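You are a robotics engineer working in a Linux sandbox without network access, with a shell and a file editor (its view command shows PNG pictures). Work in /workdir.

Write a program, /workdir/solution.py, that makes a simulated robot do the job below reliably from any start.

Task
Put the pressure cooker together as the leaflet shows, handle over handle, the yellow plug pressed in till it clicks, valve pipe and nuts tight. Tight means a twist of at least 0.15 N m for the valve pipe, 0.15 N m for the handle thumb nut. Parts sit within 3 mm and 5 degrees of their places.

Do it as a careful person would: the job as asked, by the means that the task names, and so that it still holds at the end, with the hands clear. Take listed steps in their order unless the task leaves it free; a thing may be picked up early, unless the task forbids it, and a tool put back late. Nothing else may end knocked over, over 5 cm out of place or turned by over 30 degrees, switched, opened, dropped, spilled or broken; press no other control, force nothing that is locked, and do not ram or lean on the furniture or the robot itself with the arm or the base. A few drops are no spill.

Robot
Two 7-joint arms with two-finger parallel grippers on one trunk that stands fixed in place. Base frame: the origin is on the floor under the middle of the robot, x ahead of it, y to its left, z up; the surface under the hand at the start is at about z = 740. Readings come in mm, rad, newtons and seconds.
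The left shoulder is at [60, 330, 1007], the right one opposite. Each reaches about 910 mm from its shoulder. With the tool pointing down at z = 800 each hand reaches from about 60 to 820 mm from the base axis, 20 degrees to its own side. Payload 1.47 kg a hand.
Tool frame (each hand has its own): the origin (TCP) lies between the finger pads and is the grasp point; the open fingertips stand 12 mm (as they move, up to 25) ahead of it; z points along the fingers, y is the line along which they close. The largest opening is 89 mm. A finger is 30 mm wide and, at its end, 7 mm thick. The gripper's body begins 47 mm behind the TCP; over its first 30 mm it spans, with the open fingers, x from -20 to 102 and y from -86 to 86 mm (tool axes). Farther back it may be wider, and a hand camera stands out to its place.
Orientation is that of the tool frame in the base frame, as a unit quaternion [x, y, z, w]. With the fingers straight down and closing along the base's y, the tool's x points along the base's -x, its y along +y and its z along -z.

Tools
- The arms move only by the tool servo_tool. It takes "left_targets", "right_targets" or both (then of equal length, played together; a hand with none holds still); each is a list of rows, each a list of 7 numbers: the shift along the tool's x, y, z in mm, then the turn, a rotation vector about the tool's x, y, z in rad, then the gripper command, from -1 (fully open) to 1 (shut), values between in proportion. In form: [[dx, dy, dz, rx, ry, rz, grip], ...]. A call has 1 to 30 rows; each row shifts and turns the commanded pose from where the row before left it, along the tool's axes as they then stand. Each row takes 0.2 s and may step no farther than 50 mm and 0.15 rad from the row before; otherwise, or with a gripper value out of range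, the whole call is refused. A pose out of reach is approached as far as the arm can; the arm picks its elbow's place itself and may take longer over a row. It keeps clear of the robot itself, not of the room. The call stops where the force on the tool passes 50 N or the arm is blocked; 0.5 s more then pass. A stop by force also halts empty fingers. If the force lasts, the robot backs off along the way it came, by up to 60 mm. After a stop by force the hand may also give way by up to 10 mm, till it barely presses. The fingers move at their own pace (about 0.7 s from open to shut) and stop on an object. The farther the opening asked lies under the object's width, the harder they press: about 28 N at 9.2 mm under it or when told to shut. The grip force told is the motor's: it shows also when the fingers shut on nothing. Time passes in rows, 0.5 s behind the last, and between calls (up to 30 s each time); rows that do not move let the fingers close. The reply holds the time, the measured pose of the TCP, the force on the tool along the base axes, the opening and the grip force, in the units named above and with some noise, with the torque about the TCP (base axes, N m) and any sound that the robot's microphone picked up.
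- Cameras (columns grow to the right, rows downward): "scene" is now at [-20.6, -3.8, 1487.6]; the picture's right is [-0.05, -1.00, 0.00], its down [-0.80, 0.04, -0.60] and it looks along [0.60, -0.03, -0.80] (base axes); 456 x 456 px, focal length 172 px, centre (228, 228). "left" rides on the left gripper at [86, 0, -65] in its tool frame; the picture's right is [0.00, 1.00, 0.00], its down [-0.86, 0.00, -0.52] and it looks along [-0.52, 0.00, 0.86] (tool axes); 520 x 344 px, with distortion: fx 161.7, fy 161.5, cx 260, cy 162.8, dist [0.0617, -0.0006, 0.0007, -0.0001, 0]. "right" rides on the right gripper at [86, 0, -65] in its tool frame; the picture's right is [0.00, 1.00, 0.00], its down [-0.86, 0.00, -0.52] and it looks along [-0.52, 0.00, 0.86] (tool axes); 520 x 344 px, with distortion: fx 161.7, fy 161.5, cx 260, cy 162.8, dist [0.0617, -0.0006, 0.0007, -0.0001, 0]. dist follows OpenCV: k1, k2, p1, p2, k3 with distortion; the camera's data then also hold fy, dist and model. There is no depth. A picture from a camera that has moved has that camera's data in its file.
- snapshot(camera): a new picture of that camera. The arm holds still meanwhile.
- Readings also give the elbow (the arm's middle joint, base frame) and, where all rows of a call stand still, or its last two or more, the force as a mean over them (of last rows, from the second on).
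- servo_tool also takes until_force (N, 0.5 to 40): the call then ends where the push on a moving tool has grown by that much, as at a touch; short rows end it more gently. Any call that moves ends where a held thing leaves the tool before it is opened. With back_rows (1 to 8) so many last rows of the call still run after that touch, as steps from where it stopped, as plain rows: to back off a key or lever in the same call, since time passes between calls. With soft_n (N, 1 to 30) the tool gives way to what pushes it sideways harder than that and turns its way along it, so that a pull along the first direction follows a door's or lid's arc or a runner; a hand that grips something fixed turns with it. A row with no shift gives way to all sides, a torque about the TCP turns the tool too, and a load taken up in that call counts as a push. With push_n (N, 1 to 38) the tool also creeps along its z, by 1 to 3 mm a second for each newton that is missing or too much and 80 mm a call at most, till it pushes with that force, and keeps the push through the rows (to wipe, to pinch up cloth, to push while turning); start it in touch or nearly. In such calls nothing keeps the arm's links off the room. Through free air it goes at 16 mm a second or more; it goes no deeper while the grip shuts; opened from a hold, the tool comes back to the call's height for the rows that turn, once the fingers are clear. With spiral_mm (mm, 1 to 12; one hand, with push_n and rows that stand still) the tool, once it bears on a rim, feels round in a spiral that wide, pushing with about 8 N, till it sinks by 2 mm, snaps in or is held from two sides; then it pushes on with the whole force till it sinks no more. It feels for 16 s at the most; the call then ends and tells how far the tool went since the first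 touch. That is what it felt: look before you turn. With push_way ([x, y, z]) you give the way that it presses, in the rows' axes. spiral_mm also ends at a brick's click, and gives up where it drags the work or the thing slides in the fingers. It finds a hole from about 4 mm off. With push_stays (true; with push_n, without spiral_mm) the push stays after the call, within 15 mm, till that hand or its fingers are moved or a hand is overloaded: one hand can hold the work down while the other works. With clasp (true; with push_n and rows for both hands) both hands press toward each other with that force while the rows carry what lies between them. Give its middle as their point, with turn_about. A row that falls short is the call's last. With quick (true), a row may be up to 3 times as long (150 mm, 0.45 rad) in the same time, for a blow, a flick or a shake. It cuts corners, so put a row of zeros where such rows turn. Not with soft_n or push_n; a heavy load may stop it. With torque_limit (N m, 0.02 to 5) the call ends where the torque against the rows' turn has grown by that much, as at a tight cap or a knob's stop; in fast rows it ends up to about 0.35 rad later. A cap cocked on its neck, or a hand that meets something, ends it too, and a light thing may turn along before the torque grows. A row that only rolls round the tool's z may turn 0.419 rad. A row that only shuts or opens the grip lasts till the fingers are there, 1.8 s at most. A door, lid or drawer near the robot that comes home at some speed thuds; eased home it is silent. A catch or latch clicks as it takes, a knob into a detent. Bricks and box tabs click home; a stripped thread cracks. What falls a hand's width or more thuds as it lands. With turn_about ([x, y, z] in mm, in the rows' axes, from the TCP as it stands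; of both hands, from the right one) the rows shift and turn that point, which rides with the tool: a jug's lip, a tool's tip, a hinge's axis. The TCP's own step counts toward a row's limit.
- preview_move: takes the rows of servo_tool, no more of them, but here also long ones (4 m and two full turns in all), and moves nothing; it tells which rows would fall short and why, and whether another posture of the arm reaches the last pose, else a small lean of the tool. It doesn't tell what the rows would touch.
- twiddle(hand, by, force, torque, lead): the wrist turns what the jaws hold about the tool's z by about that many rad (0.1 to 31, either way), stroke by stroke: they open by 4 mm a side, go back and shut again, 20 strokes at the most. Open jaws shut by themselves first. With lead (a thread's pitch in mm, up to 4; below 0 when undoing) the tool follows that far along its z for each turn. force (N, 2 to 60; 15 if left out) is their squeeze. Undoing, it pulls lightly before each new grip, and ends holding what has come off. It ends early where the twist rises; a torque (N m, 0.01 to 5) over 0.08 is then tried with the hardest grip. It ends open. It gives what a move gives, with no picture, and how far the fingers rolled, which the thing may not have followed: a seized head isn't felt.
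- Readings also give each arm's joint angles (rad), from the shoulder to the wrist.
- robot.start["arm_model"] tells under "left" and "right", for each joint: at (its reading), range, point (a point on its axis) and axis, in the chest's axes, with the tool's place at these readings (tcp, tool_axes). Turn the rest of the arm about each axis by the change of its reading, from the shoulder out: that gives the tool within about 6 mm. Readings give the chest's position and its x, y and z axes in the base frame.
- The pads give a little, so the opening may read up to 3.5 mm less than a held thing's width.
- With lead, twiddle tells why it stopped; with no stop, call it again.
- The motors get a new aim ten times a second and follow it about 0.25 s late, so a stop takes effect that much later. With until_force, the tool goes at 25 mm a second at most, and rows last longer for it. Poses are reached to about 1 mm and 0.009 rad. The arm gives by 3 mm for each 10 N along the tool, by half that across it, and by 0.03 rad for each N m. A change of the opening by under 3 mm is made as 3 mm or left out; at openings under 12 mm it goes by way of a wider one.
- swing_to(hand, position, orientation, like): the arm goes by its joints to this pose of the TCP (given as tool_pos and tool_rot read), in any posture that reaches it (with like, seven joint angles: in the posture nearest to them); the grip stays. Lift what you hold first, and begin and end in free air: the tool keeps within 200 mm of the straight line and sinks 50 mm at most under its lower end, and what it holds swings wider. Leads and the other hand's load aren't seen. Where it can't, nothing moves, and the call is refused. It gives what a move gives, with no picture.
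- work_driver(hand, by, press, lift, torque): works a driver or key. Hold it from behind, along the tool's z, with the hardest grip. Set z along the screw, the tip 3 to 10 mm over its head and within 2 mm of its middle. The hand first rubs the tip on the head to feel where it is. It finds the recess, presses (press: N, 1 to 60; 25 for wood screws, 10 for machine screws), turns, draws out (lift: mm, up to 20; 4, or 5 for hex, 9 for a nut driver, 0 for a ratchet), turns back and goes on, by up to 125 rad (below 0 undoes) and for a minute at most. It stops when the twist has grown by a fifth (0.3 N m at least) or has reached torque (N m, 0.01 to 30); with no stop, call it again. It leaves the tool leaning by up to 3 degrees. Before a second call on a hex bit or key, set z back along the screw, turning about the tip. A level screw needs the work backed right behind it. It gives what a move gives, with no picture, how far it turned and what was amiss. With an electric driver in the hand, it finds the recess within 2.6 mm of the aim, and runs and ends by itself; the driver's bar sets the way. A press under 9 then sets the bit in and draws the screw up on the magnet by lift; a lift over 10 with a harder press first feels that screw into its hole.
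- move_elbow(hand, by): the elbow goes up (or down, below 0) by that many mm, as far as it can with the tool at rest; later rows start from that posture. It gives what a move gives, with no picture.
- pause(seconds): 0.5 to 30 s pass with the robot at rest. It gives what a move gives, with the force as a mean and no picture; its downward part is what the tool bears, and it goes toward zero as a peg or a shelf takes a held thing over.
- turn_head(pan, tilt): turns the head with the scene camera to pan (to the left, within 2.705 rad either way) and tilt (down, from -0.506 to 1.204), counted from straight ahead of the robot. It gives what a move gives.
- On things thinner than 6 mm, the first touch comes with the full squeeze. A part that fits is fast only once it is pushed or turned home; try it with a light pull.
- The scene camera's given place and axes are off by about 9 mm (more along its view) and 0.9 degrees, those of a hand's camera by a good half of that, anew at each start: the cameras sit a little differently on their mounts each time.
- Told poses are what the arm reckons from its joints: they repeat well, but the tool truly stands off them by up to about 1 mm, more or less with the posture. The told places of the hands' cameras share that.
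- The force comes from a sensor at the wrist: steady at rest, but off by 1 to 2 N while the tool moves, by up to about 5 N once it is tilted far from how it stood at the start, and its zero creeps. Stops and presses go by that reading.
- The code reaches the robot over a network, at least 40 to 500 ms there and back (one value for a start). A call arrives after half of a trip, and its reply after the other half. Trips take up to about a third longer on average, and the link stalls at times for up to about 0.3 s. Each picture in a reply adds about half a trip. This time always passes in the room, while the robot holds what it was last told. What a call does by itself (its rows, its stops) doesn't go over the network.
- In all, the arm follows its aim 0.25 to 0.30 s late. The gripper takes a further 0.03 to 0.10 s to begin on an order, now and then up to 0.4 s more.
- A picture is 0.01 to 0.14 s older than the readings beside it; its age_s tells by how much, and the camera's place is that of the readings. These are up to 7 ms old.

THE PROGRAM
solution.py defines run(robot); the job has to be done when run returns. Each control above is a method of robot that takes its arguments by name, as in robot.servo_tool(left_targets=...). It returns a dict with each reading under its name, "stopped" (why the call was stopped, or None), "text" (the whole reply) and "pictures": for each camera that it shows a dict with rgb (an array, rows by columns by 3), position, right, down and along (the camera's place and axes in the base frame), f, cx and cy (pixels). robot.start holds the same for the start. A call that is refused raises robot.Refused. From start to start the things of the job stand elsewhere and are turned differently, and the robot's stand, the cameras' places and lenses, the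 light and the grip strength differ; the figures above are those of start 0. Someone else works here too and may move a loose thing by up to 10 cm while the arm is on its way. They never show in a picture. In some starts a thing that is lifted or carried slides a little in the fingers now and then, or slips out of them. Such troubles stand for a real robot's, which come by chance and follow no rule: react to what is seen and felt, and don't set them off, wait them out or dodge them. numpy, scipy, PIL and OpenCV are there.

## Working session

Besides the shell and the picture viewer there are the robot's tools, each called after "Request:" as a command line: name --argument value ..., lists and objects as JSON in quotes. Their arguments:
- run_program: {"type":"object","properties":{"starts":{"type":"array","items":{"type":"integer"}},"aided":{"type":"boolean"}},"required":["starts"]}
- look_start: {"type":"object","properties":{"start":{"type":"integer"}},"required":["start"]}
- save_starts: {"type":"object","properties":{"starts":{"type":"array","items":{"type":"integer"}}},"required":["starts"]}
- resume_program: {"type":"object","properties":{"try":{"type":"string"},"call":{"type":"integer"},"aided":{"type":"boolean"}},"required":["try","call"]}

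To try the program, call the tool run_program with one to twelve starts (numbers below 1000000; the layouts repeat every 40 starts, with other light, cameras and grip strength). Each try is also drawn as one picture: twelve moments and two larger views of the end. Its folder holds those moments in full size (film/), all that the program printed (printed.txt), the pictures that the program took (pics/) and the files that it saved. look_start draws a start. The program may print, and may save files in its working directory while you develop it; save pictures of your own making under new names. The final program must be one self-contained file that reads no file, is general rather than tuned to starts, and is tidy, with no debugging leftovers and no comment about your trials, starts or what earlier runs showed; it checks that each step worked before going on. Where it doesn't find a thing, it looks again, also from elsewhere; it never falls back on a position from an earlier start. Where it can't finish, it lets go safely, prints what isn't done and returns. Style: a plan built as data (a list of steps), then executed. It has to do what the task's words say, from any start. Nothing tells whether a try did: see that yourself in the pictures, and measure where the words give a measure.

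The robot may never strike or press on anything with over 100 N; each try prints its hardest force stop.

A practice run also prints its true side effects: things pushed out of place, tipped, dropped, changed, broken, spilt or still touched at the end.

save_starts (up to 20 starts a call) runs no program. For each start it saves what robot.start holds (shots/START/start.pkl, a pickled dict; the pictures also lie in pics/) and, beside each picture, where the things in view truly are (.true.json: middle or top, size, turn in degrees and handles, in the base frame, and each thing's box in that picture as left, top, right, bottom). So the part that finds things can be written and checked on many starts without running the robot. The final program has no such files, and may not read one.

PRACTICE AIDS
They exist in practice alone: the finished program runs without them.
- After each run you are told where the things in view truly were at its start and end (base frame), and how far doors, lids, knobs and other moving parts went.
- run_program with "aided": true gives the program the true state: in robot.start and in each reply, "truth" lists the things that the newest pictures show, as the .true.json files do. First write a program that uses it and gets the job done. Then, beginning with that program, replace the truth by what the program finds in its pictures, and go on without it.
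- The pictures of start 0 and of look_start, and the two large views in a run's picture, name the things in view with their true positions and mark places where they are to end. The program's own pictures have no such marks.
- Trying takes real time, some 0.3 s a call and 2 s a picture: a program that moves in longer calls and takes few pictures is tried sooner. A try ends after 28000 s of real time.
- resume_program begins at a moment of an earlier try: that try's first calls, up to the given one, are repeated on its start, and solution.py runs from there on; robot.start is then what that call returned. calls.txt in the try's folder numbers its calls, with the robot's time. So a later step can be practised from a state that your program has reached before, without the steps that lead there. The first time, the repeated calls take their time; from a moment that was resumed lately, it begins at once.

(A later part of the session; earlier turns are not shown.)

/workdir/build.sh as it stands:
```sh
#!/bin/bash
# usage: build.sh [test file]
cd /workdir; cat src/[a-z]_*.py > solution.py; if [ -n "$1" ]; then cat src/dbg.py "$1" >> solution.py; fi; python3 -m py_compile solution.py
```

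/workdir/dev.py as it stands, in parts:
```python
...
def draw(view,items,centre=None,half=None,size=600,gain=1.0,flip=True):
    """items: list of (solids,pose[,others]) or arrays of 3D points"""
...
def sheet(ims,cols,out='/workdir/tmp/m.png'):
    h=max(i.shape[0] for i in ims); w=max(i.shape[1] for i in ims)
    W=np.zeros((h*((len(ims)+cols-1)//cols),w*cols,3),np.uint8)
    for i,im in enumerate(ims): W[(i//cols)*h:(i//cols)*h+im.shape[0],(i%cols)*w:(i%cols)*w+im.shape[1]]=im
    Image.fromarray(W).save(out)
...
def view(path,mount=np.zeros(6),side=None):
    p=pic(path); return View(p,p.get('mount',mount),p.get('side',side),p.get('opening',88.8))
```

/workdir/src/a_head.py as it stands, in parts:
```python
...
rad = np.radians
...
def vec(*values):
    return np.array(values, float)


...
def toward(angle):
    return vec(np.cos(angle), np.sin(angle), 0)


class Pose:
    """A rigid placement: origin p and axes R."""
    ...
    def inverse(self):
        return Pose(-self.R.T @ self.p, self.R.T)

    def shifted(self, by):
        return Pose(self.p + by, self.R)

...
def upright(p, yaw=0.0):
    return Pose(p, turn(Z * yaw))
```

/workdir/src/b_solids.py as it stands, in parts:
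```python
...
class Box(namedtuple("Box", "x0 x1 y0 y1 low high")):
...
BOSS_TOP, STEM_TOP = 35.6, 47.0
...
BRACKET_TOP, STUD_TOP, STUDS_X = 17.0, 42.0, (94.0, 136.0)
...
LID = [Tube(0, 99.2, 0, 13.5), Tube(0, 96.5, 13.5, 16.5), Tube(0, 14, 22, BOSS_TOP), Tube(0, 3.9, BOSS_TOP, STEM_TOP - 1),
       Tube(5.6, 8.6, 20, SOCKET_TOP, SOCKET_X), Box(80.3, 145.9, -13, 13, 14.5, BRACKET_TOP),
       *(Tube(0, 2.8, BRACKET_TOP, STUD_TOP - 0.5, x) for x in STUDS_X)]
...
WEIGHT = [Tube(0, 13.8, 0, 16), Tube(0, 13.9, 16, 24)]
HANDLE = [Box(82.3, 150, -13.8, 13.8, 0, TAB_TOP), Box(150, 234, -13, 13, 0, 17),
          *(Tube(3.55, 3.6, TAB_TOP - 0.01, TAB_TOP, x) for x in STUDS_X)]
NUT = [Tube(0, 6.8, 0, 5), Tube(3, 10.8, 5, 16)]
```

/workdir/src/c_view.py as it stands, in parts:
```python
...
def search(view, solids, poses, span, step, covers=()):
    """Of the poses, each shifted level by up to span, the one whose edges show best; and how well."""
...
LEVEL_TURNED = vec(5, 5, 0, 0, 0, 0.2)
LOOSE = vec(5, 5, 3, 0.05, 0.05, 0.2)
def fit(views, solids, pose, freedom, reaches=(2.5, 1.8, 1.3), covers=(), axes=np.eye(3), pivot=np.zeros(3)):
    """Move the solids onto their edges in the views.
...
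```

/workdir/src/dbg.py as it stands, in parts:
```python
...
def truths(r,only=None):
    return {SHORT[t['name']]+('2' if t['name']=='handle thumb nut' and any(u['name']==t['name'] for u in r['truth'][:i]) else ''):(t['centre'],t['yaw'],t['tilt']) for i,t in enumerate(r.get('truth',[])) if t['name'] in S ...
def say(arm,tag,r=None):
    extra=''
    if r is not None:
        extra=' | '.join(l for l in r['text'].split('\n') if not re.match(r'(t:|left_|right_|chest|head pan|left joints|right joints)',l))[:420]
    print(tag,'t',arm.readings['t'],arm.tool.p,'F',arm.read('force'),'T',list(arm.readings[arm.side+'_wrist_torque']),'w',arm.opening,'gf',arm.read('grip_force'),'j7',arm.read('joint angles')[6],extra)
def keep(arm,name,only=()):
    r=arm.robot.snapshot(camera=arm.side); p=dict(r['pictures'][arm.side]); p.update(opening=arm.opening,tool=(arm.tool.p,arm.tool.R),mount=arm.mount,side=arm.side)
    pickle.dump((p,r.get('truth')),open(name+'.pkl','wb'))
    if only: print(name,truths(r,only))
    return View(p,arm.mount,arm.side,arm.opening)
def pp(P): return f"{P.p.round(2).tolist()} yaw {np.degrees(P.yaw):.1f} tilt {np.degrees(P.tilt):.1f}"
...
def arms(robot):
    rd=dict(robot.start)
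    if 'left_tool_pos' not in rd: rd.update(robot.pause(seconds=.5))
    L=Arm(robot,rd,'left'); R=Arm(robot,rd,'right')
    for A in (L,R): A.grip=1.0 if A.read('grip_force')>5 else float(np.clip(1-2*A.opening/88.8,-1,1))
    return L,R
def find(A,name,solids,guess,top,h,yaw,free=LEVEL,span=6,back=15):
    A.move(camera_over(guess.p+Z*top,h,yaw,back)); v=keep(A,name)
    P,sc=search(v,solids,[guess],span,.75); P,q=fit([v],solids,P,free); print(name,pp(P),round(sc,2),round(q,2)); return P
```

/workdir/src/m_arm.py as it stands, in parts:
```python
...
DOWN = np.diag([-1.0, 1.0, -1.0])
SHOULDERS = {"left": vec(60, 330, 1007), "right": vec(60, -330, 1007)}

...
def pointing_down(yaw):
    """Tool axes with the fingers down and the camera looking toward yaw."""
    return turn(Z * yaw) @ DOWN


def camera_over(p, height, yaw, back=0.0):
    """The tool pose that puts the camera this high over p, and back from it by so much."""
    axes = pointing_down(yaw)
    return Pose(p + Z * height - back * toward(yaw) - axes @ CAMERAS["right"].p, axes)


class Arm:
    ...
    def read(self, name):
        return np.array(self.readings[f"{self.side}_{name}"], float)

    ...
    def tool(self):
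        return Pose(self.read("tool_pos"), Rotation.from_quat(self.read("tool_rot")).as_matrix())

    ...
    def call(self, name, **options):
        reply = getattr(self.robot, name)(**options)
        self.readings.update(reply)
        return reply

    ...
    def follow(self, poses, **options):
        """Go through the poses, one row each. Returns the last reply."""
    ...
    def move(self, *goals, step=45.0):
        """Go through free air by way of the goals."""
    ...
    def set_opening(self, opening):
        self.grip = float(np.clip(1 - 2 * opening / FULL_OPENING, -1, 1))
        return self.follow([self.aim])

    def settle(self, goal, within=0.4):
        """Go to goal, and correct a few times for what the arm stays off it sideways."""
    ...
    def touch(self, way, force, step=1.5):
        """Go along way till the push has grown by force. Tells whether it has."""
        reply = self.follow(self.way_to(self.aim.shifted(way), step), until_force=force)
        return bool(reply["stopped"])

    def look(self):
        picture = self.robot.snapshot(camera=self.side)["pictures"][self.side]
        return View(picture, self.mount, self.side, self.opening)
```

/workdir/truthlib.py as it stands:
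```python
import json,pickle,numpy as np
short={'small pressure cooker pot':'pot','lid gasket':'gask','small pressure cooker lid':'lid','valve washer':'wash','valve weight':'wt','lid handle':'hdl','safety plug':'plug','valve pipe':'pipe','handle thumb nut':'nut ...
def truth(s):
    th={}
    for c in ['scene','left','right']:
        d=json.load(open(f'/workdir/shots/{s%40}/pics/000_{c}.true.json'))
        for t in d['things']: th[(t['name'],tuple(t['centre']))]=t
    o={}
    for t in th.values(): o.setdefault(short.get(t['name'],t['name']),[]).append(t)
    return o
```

Request:
resume_program --try "017_start3" --call 178 --aided true

```text
start 3: the program ran to its end; ended at 452 s after 41 calls; force stops 0; side effects: none; picture: runs/019_start3/film.png
truly, at the start (base frame, mm): small pressure cooker pot middle [678.0, -44.0, 805.0], turned -160.0 degrees; lid gasket middle [665.0, -335.0, 756.0], turned -90.0 degrees; small pressure cooker lid middle [658.0, 340.0, 767.0], turned 166.0 degrees; valve washer middle [690.0, -300.0, 753.0], turned -90.0 degrees; valve weight middle [625.0, -335.0, 757.0], turned -90.0 degrees; lid handle middle [511.0, 377.0, 753.0], turned -104.0 degrees; safety plug middle [515.0, -335.0, 754.0], turned -90.0 degrees; valve pipe middle [685.0, -370.0, 759.0], turned -90.0 degrees; handle thumb nut middle [484.0, -273.0, 752.0], turned -23.0 degrees; handle thumb nut middle [525.0, -405.0, 752.0], turned -32.0 degrees; beige tray middle [615.0, -335.0, 746.0], turned -90.0 degrees
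truly, at the end (base frame, mm): small pressure cooker pot middle [481.0, -20.0, 805.0], turned 178.0 degrees; small pressure cooker lid middle [540.0, -42.0, 877.0], turned -118.0 degrees; valve washer middle [551.0, -21.0, 890.0], turned -8.0 degrees; valve weight middle [625.0, -335.0, 757.0], turned -90.0 degrees; lid handle middle [511.0, 377.0, 753.0], turned -104.0 degrees; valve pipe middle [552.0, -22.0, 907.0], turned -21.0 degrees; brown tray middle [632.0, 347.0, 746.0], turned -104.0 degrees; beige tray middle [615.0, -335.0, 746.0], turned -90.0 degrees; cooker leaflet middle [995.0, 13.0, 873.0], turned -94.0 degrees
179.0, 'lid': 176.0, 'pipe': -79.0}
undo [550.7 -22.1 921.4] yaw 70.6 F [ 0.1  0.4 -0.4] Tz -0.02 w 21.6 {'pot': -179.0, 'lid': 176.0, 'pipe': -59.0}
back [550.6 -22.  921.3] yaw 58.9 F [ 0.1  0.2 -0.6] Tz 0.01 w 21.6 {'pot': -179.0, 'lid': 176.0, 'pipe': -71.0}
roll [550.6 -22.  921.3] yaw 57.0 F [ 0.   0.4 -0.4] Tz 0.01 w 21.6 {'pot': -179.0, 'lid': 176.0, 'pipe': -73.0}
roll [550.6 -22.  921.3] yaw 55.4 F [ 0.1  0.3 -0.6] Tz 0.02 w 21.6 {'pot': -179.0, 'lid': 176.0, 'pipe': -74.0}
roll [550.6 -22.  921.3] yaw 53.5 F [ 0.1  0.3 -0.6] Tz 0.02 w 21.6 {'pot': -179.0, 'lid': 176.0, 'pipe': -76.0}
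roll [550.6 -22.  921.3] yaw 52.1 F [ 0.2  0.1 -0.3] Tz 0.03 w 21.6 {'pot': -179.0, 'lid': 176.0, 'pipe': -78.0}
roll [550.6 -22.  921.3] yaw 50.3 F [ 0.4  0.  -0.4] Tz 0.08 w 21.6 {'pot': -179.0, 'lid': 176.0, 'pipe': -79.0}
roll [550.6 -22.  921.3] yaw 48.7 F [ 0.3  0.3 -0.5] Tz 0.09 w 21.6 {'pot': -179.0, 'lid': 176.0, 'pipe': -81.0}
roll [550.6 -22.  921.3] yaw 47.0 F [ 0.1  0.7 -0.4] Tz 0.18 w 21.6 {'pot': -179.0, 'lid': 176.0, 'pipe': -83.0}
roll [550.6 -22.  921.3] yaw 45.5 F [ 0.   0.5 -0.5] Tz 0.2 w 21.6 {'pot': -179.0, 'lid': 176.0, 'pipe': -84.0}
roll [550.6 -22.  921.3] yaw 43.5 F [ 0.1  0.4 -0.5] Tz 0.15 w 21.6 {'pot': -179.0, 'lid': 175.0, 'pipe': -85.0}
roll [550.6 -22.  921.3] yaw 41.7 F [ 0.2  0.4 -0.5] Tz 0.21 w 21.6 {'pot': -180.0, 'lid': 175.0, 'pipe': -86.0}
roll [550.7 -21.9 921.3] yaw 40.2 F [ 0.3  0.1 -0.6] Tz 0.19 w 21.6 {'pot': -180.0, 'lid': 174.0, 'pipe': -87.0}
roll [550.7 -21.9 921.3] yaw 38.3 F [ 0.2  0.  -0.5] Tz 0.19 w 22.0 {'pot': -180.0, 'lid': 174.0, 'pipe': -87.0}
fast [550.6 -21.9 921.2] yaw 26.8 F [ 0.   0.4 -0.5] Tz 0.11 w 22.0 {'pot': -180.0, 'lid': 174.0, 'pipe': -87.0}
fast [550.7 -21.9 921.1] yaw 3.7 F [-0.2  0.5 -0.5] Tz 0.09 w 21.6 {'pot': -180.0, 'lid': 161.0, 'pipe': -100.0}
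fast [550.8 -21.4 921.2] yaw -41.9 F [-0.6  1.  -0.6] Tz 0.12 w 21.6 {'pot': -180.0, 'lid': 118.0, 'pipe': -144.0}
tw t 433.8 [551.3 -21.9 921.4] F [ 0.1  0.4 -0.4] T [-0.06, 0.01, 0.0] w 33.2 gf 0.0 j7 0.937 fingers rolled: 1.571 | strokes: 4 | stopped: the twist at the wrist rose to the torque asked for
tw [551.3 -21.9 921.4] yaw -20.1 F [ 0.1  0.4 -0.4] Tz 0.0 w 33.2 {'pot': 178.0, 'lid': 30.0, 'pipe': 127.0}
tw t 451.8 [551.4 -21.5 921.3] F [-0.1  0.3 -0.5] T [-0.04, -0.02, 0.0] w 33.7 gf 0.0 j7 1.81 fingers rolled: 3.002 | strokes: 3
tw [551.4 -21.5 921.3] yaw -72.0 F [-0.1  0.3 -0.5] Tz 0.0 w 33.7 {'pot': 178.0, 'lid': -118.0, 'pipe': -21.0}
```

```bash
cd /workdir && cat > tmp/x1.py <<'EOF'
def run(robot):
    L,R=arms(robot)
    R.mount=vec(2.45, -0.5236, 0.6546, 0.0057, -0.0046, -0.0043)
    def st(tag,r=None):
        t=truths(R.robot.snapshot(camera='right'),['pipe','lid','pot'])
        print(tag,R.tool.p,'yaw %.0f'%np.degrees(R.tool.yaw),'F',R.read('force'),'Tz',R.read('wrist_torque')[2],{k:v[1] for k,v in t.items()},'rel',(t['pipe'][1]-t['lid'][1])%360-360,t['pipe'][0],(r['stopped'] or '')[:40] if r else '', r.get('heard') if r else '')
        return vec(*t['pipe'][0][:2],923.5)
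    def regrip(c):
        R.aim=R.tool; R.set_opening(34); R.move(R.aim.shifted(Z*25)); R.aim=R.tool; R.move(Pose(c+Z*10,pointing_down(rad(220)))); R.settle(Pose(c,pointing_down(rad(220)))); R.set_opening(0)
    c=st('start')
    for push,rate,n,lim in ((8,.15,3,.25),(8,.3,2,.3),(12,.15,3,.3),(12,.3,2,.35)):
        regrip(c)
        R.follow([R.aim]*4,push_n=push)
        r=R.call('servo_tool',right_targets=[[0,0,0,0,0,rate,1.0]]*n,push_n=push,torque_limit=lim); c=st(f'tight {push} {rate} {lim}',r)
        regrip(c)
        R.follow([R.aim]*4,push_n=12)
        r=R.call('servo_tool',right_targets=[[0,0,0,0,0,-.25,1.0]]*2,push_n=12); c=st(f'  undo',r)
        regrip(c)
        r=R.call('servo_tool',right_targets=[[0,0,0,0,0,.05,1.0]]*14,torque_limit=.08); c=st(f'  seat',r)
EOF
./build.sh tmp/x1.py
```

```text
(no output)
```

Request:
resume_program --try "017_start3" --call 178 --aided true

```text
start 3: the program crashed; ended at 405 s after 23 calls; force stops 0; side effects: none; picture: runs/020_start3/film.png
truly, at the start (base frame, mm): small pressure cooker pot middle [678.0, -44.0, 805.0], turned -160.0 degrees; lid gasket middle [665.0, -335.0, 756.0], turned -90.0 degrees; small pressure cooker lid middle [658.0, 340.0, 767.0], turned 166.0 degrees; valve washer middle [690.0, -300.0, 753.0], turned -90.0 degrees; valve weight middle [625.0, -335.0, 757.0], turned -90.0 degrees; lid handle middle [511.0, 377.0, 753.0], turned -104.0 degrees; safety plug middle [515.0, -335.0, 754.0], turned -90.0 degrees; valve pipe middle [685.0, -370.0, 759.0], turned -90.0 degrees; handle thumb nut middle [484.0, -273.0, 752.0], turned -23.0 degrees; handle thumb nut middle [525.0, -405.0, 752.0], turned -32.0 degrees; beige tray middle [615.0, -335.0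, 746.0], turned -90.0 degrees
truly, at the end (base frame, mm): small pressure cooker pot middle [482.0, -22.0, 805.0], turned -179.0 degrees; small pressure cooker lid middle [528.0, -20.0, 877.0], turned 176.0 degrees; valve washer middle [551.0, -21.0, 890.0], turned -72.0 degrees; valve weight middle [625.0, -335.0, 757.0], turned -90.0 degrees; lid handle middle [511.0, 377.0, 753.0], turned -104.0 degrees; safety plug middle [601.0, -25.0, 884.0], turned -94.0 degrees; valve pipe middle [551.0, -22.0, 907.0], turned -67.0 degrees; handle thumb nut middle [484.0, -273.0, 752.0], turned -23.0 degrees; brown tray middle [632.0, 347.0, 746.0], turned -104.0 degrees; beige tray middle [615.0, -335.0, 746.0], turned -90.0 degrees
start [550.8 -22.1 921.4] yaw 57 F [ 0.1  0.2 -0.4] Tz -0.01 {'pot': -179.0, 'lid': 176.0, 'pipe': -79.0} rel -255.0 [551.0, -22.0, 907.0]  
tight 8 0.15 0.25 [553.  -21.5 923.7] yaw 15 F [-0.4 -0.1 -0.1] Tz -0.08 {'pot': -179.0, 'lid': 176.0, 'pipe': -85.0} rel -261.0 [551.0, -22.0, 907.0] stopped in row 3 (right hand): the torqu None
  undo [551.6 -21.1 922.9] yaw 68 F [-1.8 -1.5  8.8] Tz -0.03 {'pot': -179.0, 'lid': 176.0, 'pipe': -67.0} rel -243.0 [551.0, -22.0, 907.0]  None
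Traceback (most recent call last):
  File "solution.py", line 594, in run
    regrip(c)
    ~~~~~~^^^
  File "solution.py", line 585, in regrip
    R.aim=R.tool; R.set_opening(34); R.move(R.aim.shifted(Z*25)); R.aim=R.tool; R.move(Pose(c+Z*10,pointing_down(rad(220)))); R.settle(Pose(c,pointing_down(rad(220)))); R.set_opening(0)
                                     ~~~~~~^^^^^^^^^^^^^^^^^^^^^
  File "solution.py", line 521, in move
    raise Trouble(f"the {self.side} arm did not get through: {reply['stopped'] or 'it fell short'}")
<run_path>.Trouble: the right arm did not get through: it fell short
```

```bash
cd /workdir && python3 - <<'EOF'
s=open('src/m_arm.py').read()
s=s.replace('''    def look(self):''','''    def ease(self):
        """Take off the push that a pressing call has left."""
        for _ in range(4):
            push = self.read("force")[2]
            if push < 1.5:
                break
            self.follow([self.aim.shifted(Z * push / STIFFNESS)])
        self.aim = self.tool

    def look(self):''')
s=s.replace('''SHOULDERS =''','''STIFFNESS = 1.5
SHOULDERS =''')
open('src/m_arm.py','w').write(s)
s=open('tmp/x1.py').read()
s=s.replace("R.aim=R.tool; R.set_opening(34); R.move(R.aim.shifted(Z*25)); R.aim=R.tool;","R.aim=R.tool; R.ease(); R.set_opening(34); R.follow([R.aim.shifted(Z*25)]); R.aim=R.tool;")
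s=s.replace("((8,.15,3,.25),(8,.3,2,.3),(12,.15,3,.3),(12,.3,2,.35))","((8,.3,2,.3),(12,.15,4,.3),(12,.3,2,.35),(16,.1,5,.35),(12,.4,2,.6))")
open('tmp/x1.py','w').write(s)
EOF
./build.sh tmp/x1.py
```

```text
(no output)
```

Request:
resume_program --try "017_start3" --call 178 --aided true

```text
start 3: the program ran to its end; ended at 565 s after 159 calls; force stops 0; side effects: cooker pipe is still touched; picture: runs/021_start3/film.png
truly, at the start (base frame, mm): small pressure cooker pot middle [678.0, -44.0, 805.0], turned -160.0 degrees; lid gasket middle [665.0, -335.0, 756.0], turned -90.0 degrees; small pressure cooker lid middle [658.0, 340.0, 767.0], turned 166.0 degrees; valve washer middle [690.0, -300.0, 753.0], turned -90.0 degrees; valve weight middle [625.0, -335.0, 757.0], turned -90.0 degrees; lid handle middle [511.0, 377.0, 753.0], turned -104.0 degrees; safety plug middle [515.0, -335.0, 754.0], turned -90.0 degrees; valve pipe middle [685.0, -370.0, 759.0], turned -90.0 degrees; handle thumb nut middle [484.0, -273.0, 752.0], turned -23.0 degrees; handle thumb nut middle [525.0, -405.0, 752.0], turned -32.0 degrees; beige tray middle [615.0, -335.0, 746.0], turned -90.0 degrees
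truly, at the end (base frame, mm): small pressure cooker pot middle [482.0, -21.0, 805.0], turned 180.0 degrees; small pressure cooker lid middle [528.0, -20.0, 877.0], turned 175.0 degrees; valve washer middle [551.0, -22.0, 890.0], turned -74.0 degrees; valve weight middle [625.0, -335.0, 757.0], turned -90.0 degrees; lid handle middle [511.0, 377.0, 753.0], turned -104.0 degrees; safety plug middle [601.0, -26.0, 884.0], turned -95.0 degrees; valve pipe middle [551.0, -22.0, 907.0], turned -80.0 degrees; handle thumb nut middle [484.0, -273.0, 752.0], turned -23.0 degrees; handle thumb nut middle [525.0, -405.0, 752.0], turned -32.0 degrees; brown tray middle [632.0, 347.0, 746.0], turned -104.0 degrees; beige tray middle [615.0, -335.0, 746.0], turned -90.0 degrees; cooker leaflet middle [995.0, 13.0, 873.0], turned -94.0 degrees
: -179.0, 'lid': 176.0, 'pipe': -79.0} rel -255.0 [551.0, -22.0, 907.0]  
tight 8 0.3 0.3 [553.  -22.  923.3] yaw 6 F [ 0.5 -1.4  5.2] Tz 0.2 {'pot': -179.0, 'lid': 176.0, 'pipe': -88.0} rel -264.0 [551.0, -22.0, 907.0]  None
  undo [551.3 -21.7 922.7] yaw 68 F [-4.1 -1.5  9.6] Tz -0.04 {'pot': -180.0, 'lid': 176.0, 'pipe': -72.0} rel -248.0 [551.0, -22.0, 907.0]  None
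  seat [551.4 -22.1 924.6] yaw 32 F [ 0.5  0.1 -0.2] Tz -0.07 {'pot': -180.0, 'lid': 176.0, 'pipe': -80.0} rel -256.0 [551.0, -22.0, 907.0] stopped in row 4 (right hand): the torqu None
tight 12 0.15 0.3 [552.3 -21.4 920.7] yaw 6 F [ 3.4 -1.9  8.9] Tz 0.16 {'pot': -180.0, 'lid': 176.0, 'pipe': -85.0} rel -261.0 [551.0, -22.0, 907.0]  None
  undo [550.9 -21.3 922.5] yaw 69 F [-4.3 -1.4  9.3] Tz -0.02 {'pot': -180.0, 'lid': 176.0, 'pipe': -67.0} rel -243.0 [551.0, -22.0, 907.0]  None
  seat [551.  -21.8 923.6] yaw 26 F [-0.3  0.4 -0.5] Tz -0.1 {'pot': -180.0, 'lid': 176.0, 'pipe': -80.0} rel -256.0 [551.0, -22.0, 907.0] stopped in row 7 (right hand): the torqu None
tight 12 0.3 0.35 [552.9 -21.8 922.5] yaw 6 F [-1.  -1.7  8.2] Tz 0.2 {'pot': -180.0, 'lid': 176.0, 'pipe': -88.0} rel -264.0 [551.0, -22.0, 907.0]  None
  undo [551.6 -20.3 922.9] yaw 69 F [-4.7 -2.5 10.5] Tz -0.04 {'pot': -180.0, 'lid': 175.0, 'pipe': -70.0} rel -245.0 [551.0, -22.0, 907.0]  None
  seat [551.  -21.8 923.1] yaw 29 F [ 0.   0.4 -0.8] Tz -0.06 {'pot': -180.0, 'lid': 175.0, 'pipe': -79.0} rel -254.0 [551.0, -22.0, 907.0] stopped in row 5 (right hand): the torqu None
tight 16 0.1 0.35 [552.9 -21.3 919.2] yaw 12 F [-1.  -1.7 12.5] Tz 0.18 {'pot': -180.0, 'lid': 175.0, 'pipe': -85.0} rel -260.0 [551.0, -22.0, 907.0]  None
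  undo [551.3 -21.6 923.2] yaw 68 F [-4.1 -1.3  8.9] Tz -0.03 {'pot': 180.0, 'lid': 175.0, 'pipe': -67.0} rel -242.0 [551.0, -22.0, 907.0]  None
  seat [551.4 -22.3 923.6] yaw 27 F [-0.2  0.7 -0.7] Tz -0.06 {'pot': 180.0, 'lid': 175.0, 'pipe': -80.0} rel -255.0 [551.0, -22.0, 907.0] stopped in row 6 (right hand): the torqu None
tight 12 0.4 0.6 [552.8 -22.3 920.2] yaw -6 F [ 1.2 -1.9  6.9] Tz 0.09 {'pot': 180.0, 'lid': 175.0, 'pipe': -88.0} rel -263.0 [551.0, -22.0, 907.0]  None
  undo [551.4 -21.1 922.6] yaw 68 F [-2.8 -1.   9.8] Tz -0.04 {'pot': 180.0, 'lid': 175.0, 'pipe': -69.0} rel -244.0 [551.0, -22.0, 907.0]  None
  seat [551.2 -22.1 923.5] yaw 29 F [-0.2  0.3 -0.5] Tz -0.08 {'pot': 180.0, 'lid': 175.0, 'pipe': -80.0} rel -255.0 [551.0, -22.0, 907.0] stopped in row 5 (right hand): the torqu None
```

```bash
cd /workdir && tail -2 runs/021_start3/calls.txt; cat > tmp/x1.py <<'EOF'
def run(robot):
    L,R=arms(robot)
    R.mount=vec(2.45, -0.5236, 0.6546, 0.0057, -0.0046, -0.0043)
    L.mount=vec(-10.5776,-0.4714,0.5326,0.0031,0.0107,-0.0059)
    R.follow([R.aim]*4,push_n=8)
    r=R.call('servo_tool',right_targets=[[0,0,0,0,0,.3,1.0]]*2,push_n=8,torque_limit=.35); say(R,'tight',r); R.aim=R.tool; R.ease()
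    R.set_opening(46); R.follow([R.aim.shifted(Z*40)]); R.aim=R.tool
    lid=upright((551,-21.5,853.5),rad(175))
    lid=find(R,'lid',LID[:3]+LID[4:],lid,30,130,rad(200),LOOSE,span=3)
    R.move(Pose((560,-300,1000),pointing_down(rad(180))))
    P=find(R,'weight',WEIGHT,upright((625,-335,744)),24,130,rad(180))
    G=P@Pose(Z*(10+24.6),pointing_down(rad(180)))
    R.move(G.shifted(Z*30)); R.settle(G); say(R,'grip',R.set_opening(0))
    R.move(G.shifted(Z*40),step=12); keep(R,'wtheld',['weight'])
    G=Pose(lid@vec(0,0,BOSS_TOP+3+30)+Z*(34.6+4),G.R)
    R.move(Pose((R.aim.p[0],R.aim.p[1],G.p[2]+30),R.aim.R),G.shifted(Z*30)); R.settle(G); keep(R,'wtover',['weight','pipe','lid'])
    say(R,'over')
    print(R.touch(-Z*28,3)); say(R,'down'); keep(R,'wtdown',['weight'])
    say(R,'open',R.set_opening(46)); R.move(R.aim.shifted(Z*40),step=20); keep(R,'wton',['weight','pipe','lid'])
    R.move(Pose((450,-400,1020),pointing_down(rad(180))))
    # handle
    L.move(Pose((450,100,1020),pointing_down(rad(180))))
    L.move(camera_over(lid@vec(115,0,30),110,lid.yaw,10)); v=keep(L,'studs')
    lid,q=fit([v],LID[:3]+LID[4:],lid,LEVEL_TURNED); print('lid',pp(lid),q)
    L.move(Pose((450,300,1020),pointing_down(rad(220))))
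    H=upright(vec(511,377,744)-158*toward(rad(-104)),rad(-104))
    L.move(camera_over(H@vec(150,0,12),130,H.yaw,25)); v=keep(L,'handle',['handle'])
    H1,sc=search(v,HANDLE,[H],4,1); H,q=fit([v],HANDLE,H1,LEVEL_TURNED,pivot=vec(150,0,0)); print('handle',pp(H),sc,q)
    rel=Pose((168,0,3+24.6),pointing_down(0))
    G=H@rel
    L.set_opening(46); L.move(G.shifted(Z*30)); L.settle(G); say(L,'grip',L.set_opening(0))
    L.move(G.shifted(Z*40),step=12); say(L,'lifted'); v=keep(L,'hheld',['handle'])
    Hh,q=fit([v],HANDLE,L.tool@rel.inverse(),vec(3,3,1,.02,.02,.03),pivot=vec(168,0,0),axes=L.tool.R); print('inhand',pp(Hh),pp(L.tool@rel.inverse()),q)
    G=lid@Pose(Z*(STUD_TOP+4))@rel
    L.move(Pose((L.aim.p[0],L.aim.p[1],G.p[2]+30),L.aim.R),G.shifted(Z*30)); L.settle(G); keep(L,'hover',['handle','lid']); say(L,'over')
    print(L.touch(-Z*34,3)); say(L,'down'); keep(L,'hdown',['handle','lid'])
EOF
./build.sh tmp/x1.py
```

```text
336 564.6 s servo_tool
337 564.9 s snapshot
```

Request:
resume_program --try "021_start3" --call 336 --aided true

```text
start 3: the program ran to its end; ended at 634 s after 48 calls; force stops 0; side effects: cooker grip is still touched; picture: runs/022_start3/film.png
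truly, at the start (base frame, mm): small pressure cooker pot middle [678.0, -44.0, 805.0], turned -160.0 degrees; lid gasket middle [665.0, -335.0, 756.0], turned -90.0 degrees; small pressure cooker lid middle [658.0, 340.0, 767.0], turned 166.0 degrees; valve washer middle [690.0, -300.0, 753.0], turned -90.0 degrees; valve weight middle [625.0, -335.0, 757.0], turned -90.0 degrees; lid handle middle [511.0, 377.0, 753.0], turned -104.0 degrees; safety plug middle [515.0, -335.0, 754.0], turned -90.0 degrees; valve pipe middle [685.0, -370.0, 759.0], turned -90.0 degrees; handle thumb nut middle [484.0, -273.0, 752.0], turned -23.0 degrees; handle thumb nut middle [525.0, -405.0, 752.0], turned -32.0 degrees; beige tray middle [615.0, -335.0, 746.0], turned -90.0 degrees
truly, at the end (base frame, mm): small pressure cooker pot middle [482.0, -21.0, 805.0], turned 180.0 degrees; small pressure cooker lid middle [528.0, -20.0, 877.0], turned 175.0 degrees; lid handle middle [394.0, -8.0, 879.0], turned 174.0 degrees; handle thumb nut middle [484.0, -273.0, 752.0], turned -23.0 degrees; handle thumb nut middle [525.0, -405.0, 752.0], turned -32.0 degrees; beige tray middle [615.0, -335.0, 746.0], turned -90.0 degrees; yellow t-shirt middle [711.0, -601.0, 762.0], its own corners (two of the hem, then the upper outer ends) [[661.0, -624.0, 743.0], [716.0, -595.0, 742.0], [744.0, -662.0, 741.0], [668.0, -486.0, 741.0]], the middle of its top edge [757.0, -565.0, 742.0], 22% lying open
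tight t 567.4 [552.8 -22.2 921.9] F [ 0.2 -1.5  4.7] T [-0.07, 0.01, 0.1] w 21.6 gf 27.9 j7 0.677 
lid [550.92, -22.76, 853.15] yaw 174.4 tilt 0.2 0.55 0.84
weight [624.67, -335.65, 744.0] yaw 0.0 tilt 0.0 0.73 0.99
grip t 581.9 [ 624.8 -335.8  778.1] F [-0.1  0.4 -0.5] T [-0.06, -0.02, -0.01] w 27.9 gf 27.6 j7 -0.044 
wtheld {'weight': ([624.0, -335.0, 797.0], -90.0, 0)}
wtover {'lid': ([528.0, -20.0, 877.0], 175.0, 0), 'weight': ([551.0, -22.0, 939.0], -90.0, 0), 'pipe': ([551.0, -22.0, 907.0], -89.0, 0)}
over t 589.3 [551.4 -22.5 960.2] F [ 0.1  0.3 -1.5] T [-0.04, 0.01, -0.01] w 27.9 gf 28.1 j7 0.585 
True
down t 593.7 [551.4 -22.3 940.5] F [ 0.   0.4 -0.3] T [-0.08, 0.0, 0.0] w 27.9 gf 27.9 j7 0.586 
wtdown {'weight': ([551.0, -22.0, 919.0], -90.0, 0)}
open t 595.5 [551.4 -22.4 940.6] F [-0.1  0.5 -0.4] T [-0.07, -0.01, 0.0] w 46.4 gf 0.0 j7 0.586 
wton {'lid': ([528.0, -20.0, 877.0], 175.0, 0), 'weight': ([551.0, -22.0, 919.0], -90.0, 0), 'pipe': ([551.0, -22.0, 907.0], -89.0, 0)}
lid [551.24, -21.56, 853.15] yaw 174.7 tilt 0.2 0.7517985611510791
handle {'handle': ([511.0, 377.0, 753.0], -104.0, 0)}
handle [549.18, 531.06, 744.0] yaw -104.3 tilt 0.0 0.44173919587156024 0.8266666666666667
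grip t 620.8 [507.8 368.2 771.5] F [0.  0.4 0.6] T [-0.08, 0.01, -0.01] w 27.9 gf 28.1 j7 1.126 
lifted t 622.4 [507.2 368.4 811.7] F [ 0.2  0.  -0.3] T [-0.01, 0.02, -0.01] w 27.9 gf 27.9 j7 1.168 
hheld {'handle': ([510.0, 377.0, 793.0], -104.0, 0)}
inhand [549.42, 532.02, 786.24] yaw -104.4 tilt 0.9 [548.69, 531.08, 783.42] yaw -104.3 tilt 0.3 0.907103825136612
hover {'lid': ([528.0, -20.0, 877.0], 175.0, 0), 'handle': ([394.0, -7.0, 905.0], 174.0, 0)}
over t 628.7 [384.4  -5.6 927.4] F [ 0.2  0.4 -0.2] T [-0.07, 0.03, 0.01] w 27.9 gf 27.4 j7 0.702 
True
down t 633.7 [384.5  -6.  902. ] F [ 0.1  0.2 -0.1] T [-0.03, 0.02, 0.0] w 27.9 gf 28.0 j7 0.709 
hdown {'lid': ([528.0, -20.0, 877.0], 175.0, 0), 'handle': ([394.0, -8.0, 880.0], 174.0, 0)}
```

```bash
cd /workdir && tail -2 runs/022_start3/calls.txt; cat > tmp/x1.py <<'EOF'
def run(robot):
    L,R=arms(robot)
    R.mount=vec(2.45, -0.5236, 0.6546, 0.0057, -0.0046, -0.0043)
    L.mount=vec(-10.5776,-0.4714,0.5326,0.0031,0.0107,-0.0059)
    L.set_opening(46); L.move(L.aim.shifted(Z*50),step=20); keep(L,'hon',['handle','lid']); L.move(Pose((400,420,1020),pointing_down(rad(180))))
    lid=upright((551,-21.5,853.3),rad(174.7))
    for k,(at,x) in enumerate((((484,-273,744),94),((525,-405,744),136))):
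        R.move(Pose((450,-200,1020),pointing_down(rad(180))))
        R.move(camera_over(lid@vec(115,0,30),110,rad(200),10)); v=keep(R,f'studs{k}')
        M=LID[:2]+LID[6:]+[Box(82.3,150,-13.8,13.8,17,29),Box(150,234,-13,13,17,34)]
        lid,q=fit([v],M,lid,LEVEL_TURNED); print('lid',pp(lid),q)
        R.move(Pose((450,-300,1000),pointing_down(rad(180))))
        P=find(R,f'nut{k}',NUT,upright(at),16,130,rad(180))
        G=P@Pose(Z*(8+24.8),pointing_down(rad(180)))
        R.set_opening(40); R.move(G.shifted(Z*30)); R.settle(G); say(R,'grip',R.set_opening(0))
        R.move(G.shifted(Z*40),step=12); keep(R,f'nutheld{k}')
        G=Pose(lid@vec(x,0,STUD_TOP)+Z*(32.8+4),G.R)
        R.move(Pose((R.aim.p[0],R.aim.p[1],G.p[2]+40),R.aim.R),G.shifted(Z*40)); R.settle(G); keep(R,f'nutover{k}',['nut'])
        say(R,'over')
        print(R.touch(-Z*18,2)); say(R,'down'); keep(R,f'nutdown{k}',['nut','lid'])
        for i in range(5):
            r=R.call('twiddle',hand='right',by=31,force=15,torque=0.07,lead=1.0); say(R,'tw',r); keep(R,f'nuttw{k}',['nut','lid','handle'])
            if r['stopped']: break
        R.aim=R.tool; R.grip=1-2*R.opening/88.8
        R.move(Pose(R.aim.p,pointing_down(rad(200)))); R.set_opening(0)
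        for i in range(7):
            say(R,'roll',R.call('servo_tool',right_targets=[[0,0,0,0,0,0.04,1.0]]))
        keep(R,f'nutt{k}',['nut','lid','handle'])
        R.aim=R.tool; R.set_opening(32); R.move(R.aim.shifted(Z*50))
EOF
./build.sh tmp/x1.py; python3 - <<'EOF'
import re
s=open('/workdir/src/dbg.py').read()
s=s.replace("""    print(tag,'t',arm.readings['t'],arm.tool.p,'F',arm.read('force'),'T',list(arm.readings[arm.side+'_wrist_torque']),'w',arm.opening,'gf',arm.read('grip_force'),'j7',arm.read('joint angles')[6],extra)""","""    print(tag,arm.readings['t'],arm.tool.p,'F',arm.read('force'),'Tz',arm.read('wrist_torque')[2],'w',arm.opening,extra[:150])""")
open('/workdir/src/dbg.py','w').write(s)
EOF
./build.sh tmp/x1.py
```

```text
383 633.7 s servo_tool
384 634.0 s snapshot
```

Request:
resume_program --try "022_start3" --call 384 --aided true

```text
start 3: the program ran to its end; ended at 915 s after 82 calls; force stops 0; side effects: cooker nut1 on the floor; picture: runs/023_start3/film.png
truly, at the start (base frame, mm): small pressure cooker pot middle [678.0, -44.0, 805.0], turned -160.0 degrees; lid gasket middle [665.0, -335.0, 756.0], turned -90.0 degrees; small pressure cooker lid middle [658.0, 340.0, 767.0], turned 166.0 degrees; valve washer middle [690.0, -300.0, 753.0], turned -90.0 degrees; valve weight middle [625.0, -335.0, 757.0], turned -90.0 degrees; lid handle middle [511.0, 377.0, 753.0], turned -104.0 degrees; safety plug middle [515.0, -335.0, 754.0], turned -90.0 degrees; valve pipe middle [685.0, -370.0, 759.0], turned -90.0 degrees; handle thumb nut middle [484.0, -273.0, 752.0], turned -23.0 degrees; handle thumb nut middle [525.0, -405.0, 752.0], turned -32.0 degrees; beige tray middle [615.0, -335.0, 746.0],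 turned -90.0 degrees
truly, at the end (base frame, mm): small pressure cooker pot middle [483.0, -21.0, 805.0], turned 179.0 degrees; small pressure cooker lid middle [532.0, -22.0, 877.0], turned 176.0 degrees; valve washer middle [555.0, -23.0, 890.0], turned -72.0 degrees; lid handle middle [396.0, -12.0, 879.0], turned 174.0 degrees; valve pipe middle [555.0, -23.0, 907.0], turned -87.0 degrees; handle thumb nut middle [461.0, -18.0, 890.0], turned -132.0 degrees; brown tray middle [632.0, 347.0, 746.0], turned -104.0 degrees; beige tray middle [615.0, -335.0, 746.0], turned -90.0 degrees
 rolled: 15.708 | strokes: 6
nuttw0 {'lid': ([532.0, -22.0, 876.0], 177.0, 0), 'handle': ([397.0, -12.0, 879.0], 174.0, 0), 'nut': ([461.0, -17.0, 891.0], -127.0, 0)}
tw 830.2 [461.7 -18.  919.6] F [-0.4  0.6 -0.8] Tz 0.0 w 32.3 fingers rolled: 5.376 | strokes: 4 | stopped: the twist at the wrist rose to the torque asked for
nuttw0 {'lid': ([532.0, -22.0, 876.0], 177.0, 0), 'handle': ([396.0, -12.0, 879.0], 174.0, 0), 'nut': ([461.0, -18.0, 890.0], -123.0, 0)}
roll 835.4 [462.  -17.8 919.6] F [-0.5  0.4 -0.5] Tz 0.1 w 21.6 
roll 836.5 [462.1 -17.8 919.6] F [-0.3  0.5 -0.7] Tz 0.15 w 21.6 
roll 837.5 [462.1 -17.8 919.6] F [-0.5  0.4 -0.6] Tz 0.12 w 21.6 
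roll 838.5 [462.1 -17.8 919.6] F [-0.1  0.4 -0.5] Tz 0.12 w 21.6 
roll 839.5 [462.1 -17.8 919.6] F [-0.2  0.6 -0.6] Tz 0.13 w 21.6 
roll 840.5 [462.1 -17.9 919.6] F [-0.4  0.3 -0.5] Tz 0.19 w 21.6 
roll 841.6 [462.1 -17.9 919.6] F [-0.4  0.3 -0.6] Tz 0.2 w 21.1 
nutt0 {'lid': ([532.0, -22.0, 877.0], 176.0, 0), 'handle': ([396.0, -12.0, 879.0], 174.0, 0), 'nut': ([461.0, -18.0, 890.0], -132.0, 0)}
lid [551.62, -20.6, 853.3] yaw 175.5 tilt 0.0 0.22491349480968859
nut1 [524.29, -405.55, 744.0] yaw 0.0 tilt 0.0 0.63 0.89
grip 865.2 [ 525.  -405.2  776.8] F [-0.6  0.5 -0.7] Tz 0.0 w 22.0 
nutover1 {'nut': ([461.0, -18.0, 890.0], -132.0, 0), 'nut2': ([415.0, -9.0, 908.0], -32.0, 0)}
over 878.7 [415.5  -9.3 932.4] F [-0.5  0.6 -0.7] Tz 0.0 w 22.0 
True
down 881.0 [416.4  -9.2 926.7] F [-0.4  0.6 -0.2] Tz 0.0 w 22.0 
nutdown1 {'lid': ([532.0, -22.0, 877.0], 176.0, 0), 'nut': ([461.0, -18.0, 890.0], -132.0, 0), 'nut2': ([416.0, -9.0, 902.0], -32.0, 0)}
tw 900.5 [416.2  -9.6 923.9] F [-0.4  0.6 -0.5] Tz 0.0 w 0.0 heard: thud, thud, thud | fingers rolled: 1.92 | strokes: 2 | stopped: the grip shut on nothing
nuttw1 {'lid': ([532.0, -22.0, 877.0], 176.0, 0), 'handle': ([396.0, -12.0, 879.0], 174.0, 0), 'nut': ([461.0, -18.0, 890.0], -132.0, 0)}
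roll 905.2 [416.5  -9.9 923.9] F [-0.5  0.5 -0.4] Tz 0.0 w 0.0 
roll 906.2 [416.5  -9.9 923.9] F [-0.4  0.6 -0.5] Tz 0.0 w 0.0 
roll 907.3 [416.5  -9.9 923.9] F [-0.5  0.7 -0.6] Tz 0.0 w 0.0 
roll 908.4 [416.5  -9.9 923.9] F [-0.5  0.6 -0.5] Tz 0.0 w 0.0 
roll 909.4 [416.6  -9.9 923.9] F [-0.5  0.5 -0.6] Tz 0.0 w 0.0 
roll 910.5 [416.6  -9.9 924. ] F [-0.4  0.6 -0.5] Tz 0.0 w 0.0 
roll 911.5 [416.6  -9.9 924. ] F [-0.5  0.7 -0.5] Tz 0.0 w 0.0 
nutt1 {'lid': ([532.0, -22.0, 877.0], 176.0, 0), 'handle': ([396.0, -12.0, 879.0], 174.0, 0), 'nut': ([461.0, -18.0, 890.0], -132.0, 0)}
```

```bash
cd /workdir && head -12 runs/023_start3/printed.txt; cat > tmp/t1.py <<'EOF'
exec(open('/workdir/dev.py').read())
ims=[]
for n in ['studs0','studs1']:
    v=view(f'runs/023_start3/{n}.pkl'); ims.append(draw(v,[],centre=(437,-12,885),half=85,size=500))
v=view(f'runs/023_start3/nutdown1.pkl'); ims.append(draw(v,[],centre=v.tool@vec(0,0,28),half=60,size=500))
sheet(ims,3)
EOF
python3 tmp/t1.py
```

```text
hon {'lid': ([528.0, -20.0, 876.0], 175.0, 0), 'handle': ([394.0, -8.0, 879.0], 174.0, 0)}
lid [551.73, -20.55, 853.3] yaw 175.3 tilt 0.0 0.5107142857142857
nut0 [483.52, -273.4, 744.0] yaw 0.0 tilt 0.0 0.65 0.96
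grip 654.3 [ 482.9 -273.8  777.5] F [-0.2  0.3 -0.5] Tz 0.0 w 21.6 
nutover0 {'nut': ([458.0, -12.0, 906.0], -23.0, 0)}
over 664.4 [457.5 -12.1 931.4] F [-0.2  0.2 -0.5] Tz 0.0 w 21.6 
True
down 666.6 [457.4 -12.4 926.6] F [-0.4  0.1 -0.5] Tz -0.01 w 21.6 
nutdown0 {'lid': ([528.0, -20.0, 876.0], 175.0, 0), 'nut': ([458.0, -12.0, 901.0], -23.0, 0)}
tw 734.9 [458.8 -14.3 923.3] F [-0.2  0.5 -0.6] Tz -0.01 w 33.7 fingers rolled: 17.628 | strokes: 7
nuttw0 {'lid': ([529.0, -20.0, 876.0], 175.0, 0), 'handle': ([395.0, -9.0, 879.0], 174.0, 0), 'nut': ([459.0, -14.0, 893.0], 52.0, 0)}
tw 795.2 [461.1 -16.6 920.4] F [-0.3  0.5 -0.5] Tz 0.0 w 32.3 fingers rolled: 15.708 | strokes: 6
```

View /workdir/tmp/m.png

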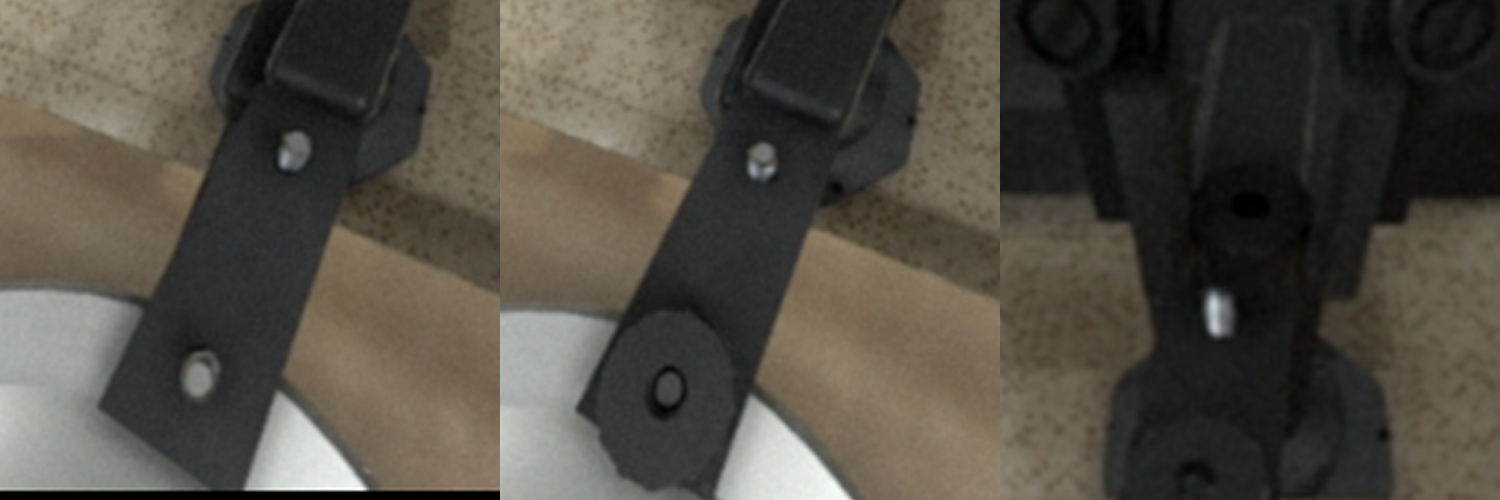

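```bash
cd /workdir && grep -n -B3 -m1 twiddle runs/023_start3/calls.txt | tail -1; grep -n twiddle runs/023_start3/calls.txt; cat > tmp/x1.py <<'EOF'
def run(robot):
    L,R=arms(robot)
    R.mount=vec(2.45, -0.5236, 0.6546, 0.0057, -0.0046, -0.0043)
    say(R,'start'); z0=R.tool.p[2]
    def sv(rows,**k): return R.call('servo_tool',right_targets=[[0,0,float(a),0,0,float(b),float(g)] for a,b,g in rows],**k)
    def st(): 
        t=truths(R.robot.snapshot(camera='right'),['nut','lid','pot']); print('   ',t.get('nut'),t.get('lid'),'j7',R.read('joint angles')[6])
    r=sv([(0,-.25,1)]*9,push_n=3); say(R,'back',r); st(); R.aim=R.tool; R.ease()
    op=1-2*30/88.8
    for k in range(12):
        r=sv([(0,.4,1)]*11,torque_limit=.09); say(R,'fwd',r); 
        if k%3==0 or r['stopped']: st()
        if r['stopped']: break
        r=sv([(0,0,op)]+[(0,-.4,op)]*11+[(0.7,0,op),(0,0,1)])
    R.aim=R.tool
    for k in range(4):
        R.set_opening(30); R.move(Pose(R.aim.p,pointing_down(rad(200)))); R.set_opening(0)
        r=sv([(0,.3,1)]*2,torque_limit=(.2,.3,.4,.6)[k]); say(R,'tight',r); st(); R.aim=R.tool
EOF
./build.sh tmp/x1.py; cat > tmp/lay2.py <<'EOF'
import sys; sys.path.insert(0,'/workdir')
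from truthlib import *
for s in range(40):
    o=truth(s); out=[]
    for k,off in (('pot',70.5),('lid',23.5)):
        t=o[k][0]; a=np.radians(t['yaw']); c=np.array(t['centre'][:2])-off*np.array([np.cos(a),np.sin(a)])
        out.append(f"{k} {c[0]:.0f},{c[1]:.0f} y{t['yaw']:.0f}")
    for k in ('beige tray','brown tray'):
        if k in o: t=o[k][0]; out.append(f"{k[:3]} {t['centre'][0]:.0f},{t['centre'][1]:.0f} y{t['yaw']:.0f}")
    print(s,'|'.join(out))
print(truth(3)['brown tray'],truth(3)['beige tray'])
EOF
python3 tmp/lay2.py
```

```text
176:176 335.3 s twiddle
176:176 335.3 s twiddle
178:178 378.5 s twiddle
410:410 734.9 s twiddle
412:412 795.2 s twiddle
414:414 830.2 s twiddle
453:453 900.5 s twiddle
0 pot 565,-38 y-27|lid 683,296 y-179|bei 613,-366 y-91|bro 634,295 y-89
1 pot 728,38 y-91|lid 680,343 y-177
2 pot 738,-71 y147|lid 729,313 y179
3 pot 744,-20 y-160|lid 681,334 y166|bei 615,-335 y-90
4 pot 702,108 y-83|lid 735,420 y-163
5 pot 617,148 y-90|lid 663,396 y-175|bei 610,-241 y-93|bro 613,392 y-85
6 pot 667,43 y-83|lid 714,300 y180
7 pot 606,9 y-15|lid 717,282 y179|bro 667,283 y-91
8 pot 811,45 y-155|lid 724,337 y172
9 pot 725,-37 y168|lid 668,348 y177
10 pot 738,62 y-166|lid 731,352 y176|bei 665,-285 y-90
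11 pot 577,96 y-29|lid 671,377 y-179
12 pot 739,36 y177|lid 658,397 y27|bei 610,-247 y-93
13 pot 703,52 y-160|lid 678,332 y-177|bei 615,-285 y-90
14 pot 692,98 y-81|lid 726,400 y-95
15 pot 654,159 y-89|lid 686,407 y179
16 pot 764,59 y-155|lid 710,371 y174
17 pot 573,-121 y-2|lid 686,243 y163|bei 615,-385 y-90
18 pot 643,-93 y1|lid 666,178 y-171|bei 613,-394 y-91
19 pot 746,52 y-176|lid 727,389 y-176
20 pot 706,88 y178|lid 656,349 y57|bei 615,-235 y-90|bro 603,372 y-101
21 pot 641,-42 y-7|lid 665,222 y-178|bei 615,-385 y-90
22 pot 583,22 y-22|lid 670,321 y176|bei 615,-285 y-90
23 pot 655,211 y-104|lid 733,498 y173
24 pot 535,-21 y35|lid 673,384 y-173|bei 615,-285 y-90|bro 624,378 y-83
25 pot 779,-36 y179|lid 726,307 y-160
26 pot 698,44 y-85|lid 719,321 y-170
27 pot 734,129 y-156|lid 677,410 y177|bro 627,412 y-93
28 pot 617,22 y-11|lid 723,354 y-177
29 pot 737,97 y-94|lid 717,381 y163
30 pot 640,153 y-94|lid 609,431 y-4|bei 615,-235 y-90|bro 594,420 y-91
31 pot 791,2 y-175|lid 700,313 y-39|bei 665,-335 y-90
32 pot 552,-49 y-3|lid 661,343 y109
33 pot 752,8 y149|lid 685,379 y179|bei 615,-285 y-78|bro 635,380 y-91
34 pot 730,82 y167|lid 657,429 y-87
35 pot 751,-79 y175|lid 674,307 y-30|bei 615,-335 y-90
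36 pot 709,37 y-159|lid 679,382 y-170
37 pot 641,87 y-4|lid 683,347 y-179|bei 615,-285 y-90
38 pot 722,28 y167|lid 731,330 y172
39 pot 705,-122 y101|lid 677,289 y-175Traceback (most recent call last):
  File "/workdir/tmp/lay2.py", line 11, in <module>
    print(truth(3)['brown tray'],truth(3)['beige tray'])
          ~~~~~~~~^^^^^^^^^^^^^^
KeyError: 'brown tray'
```

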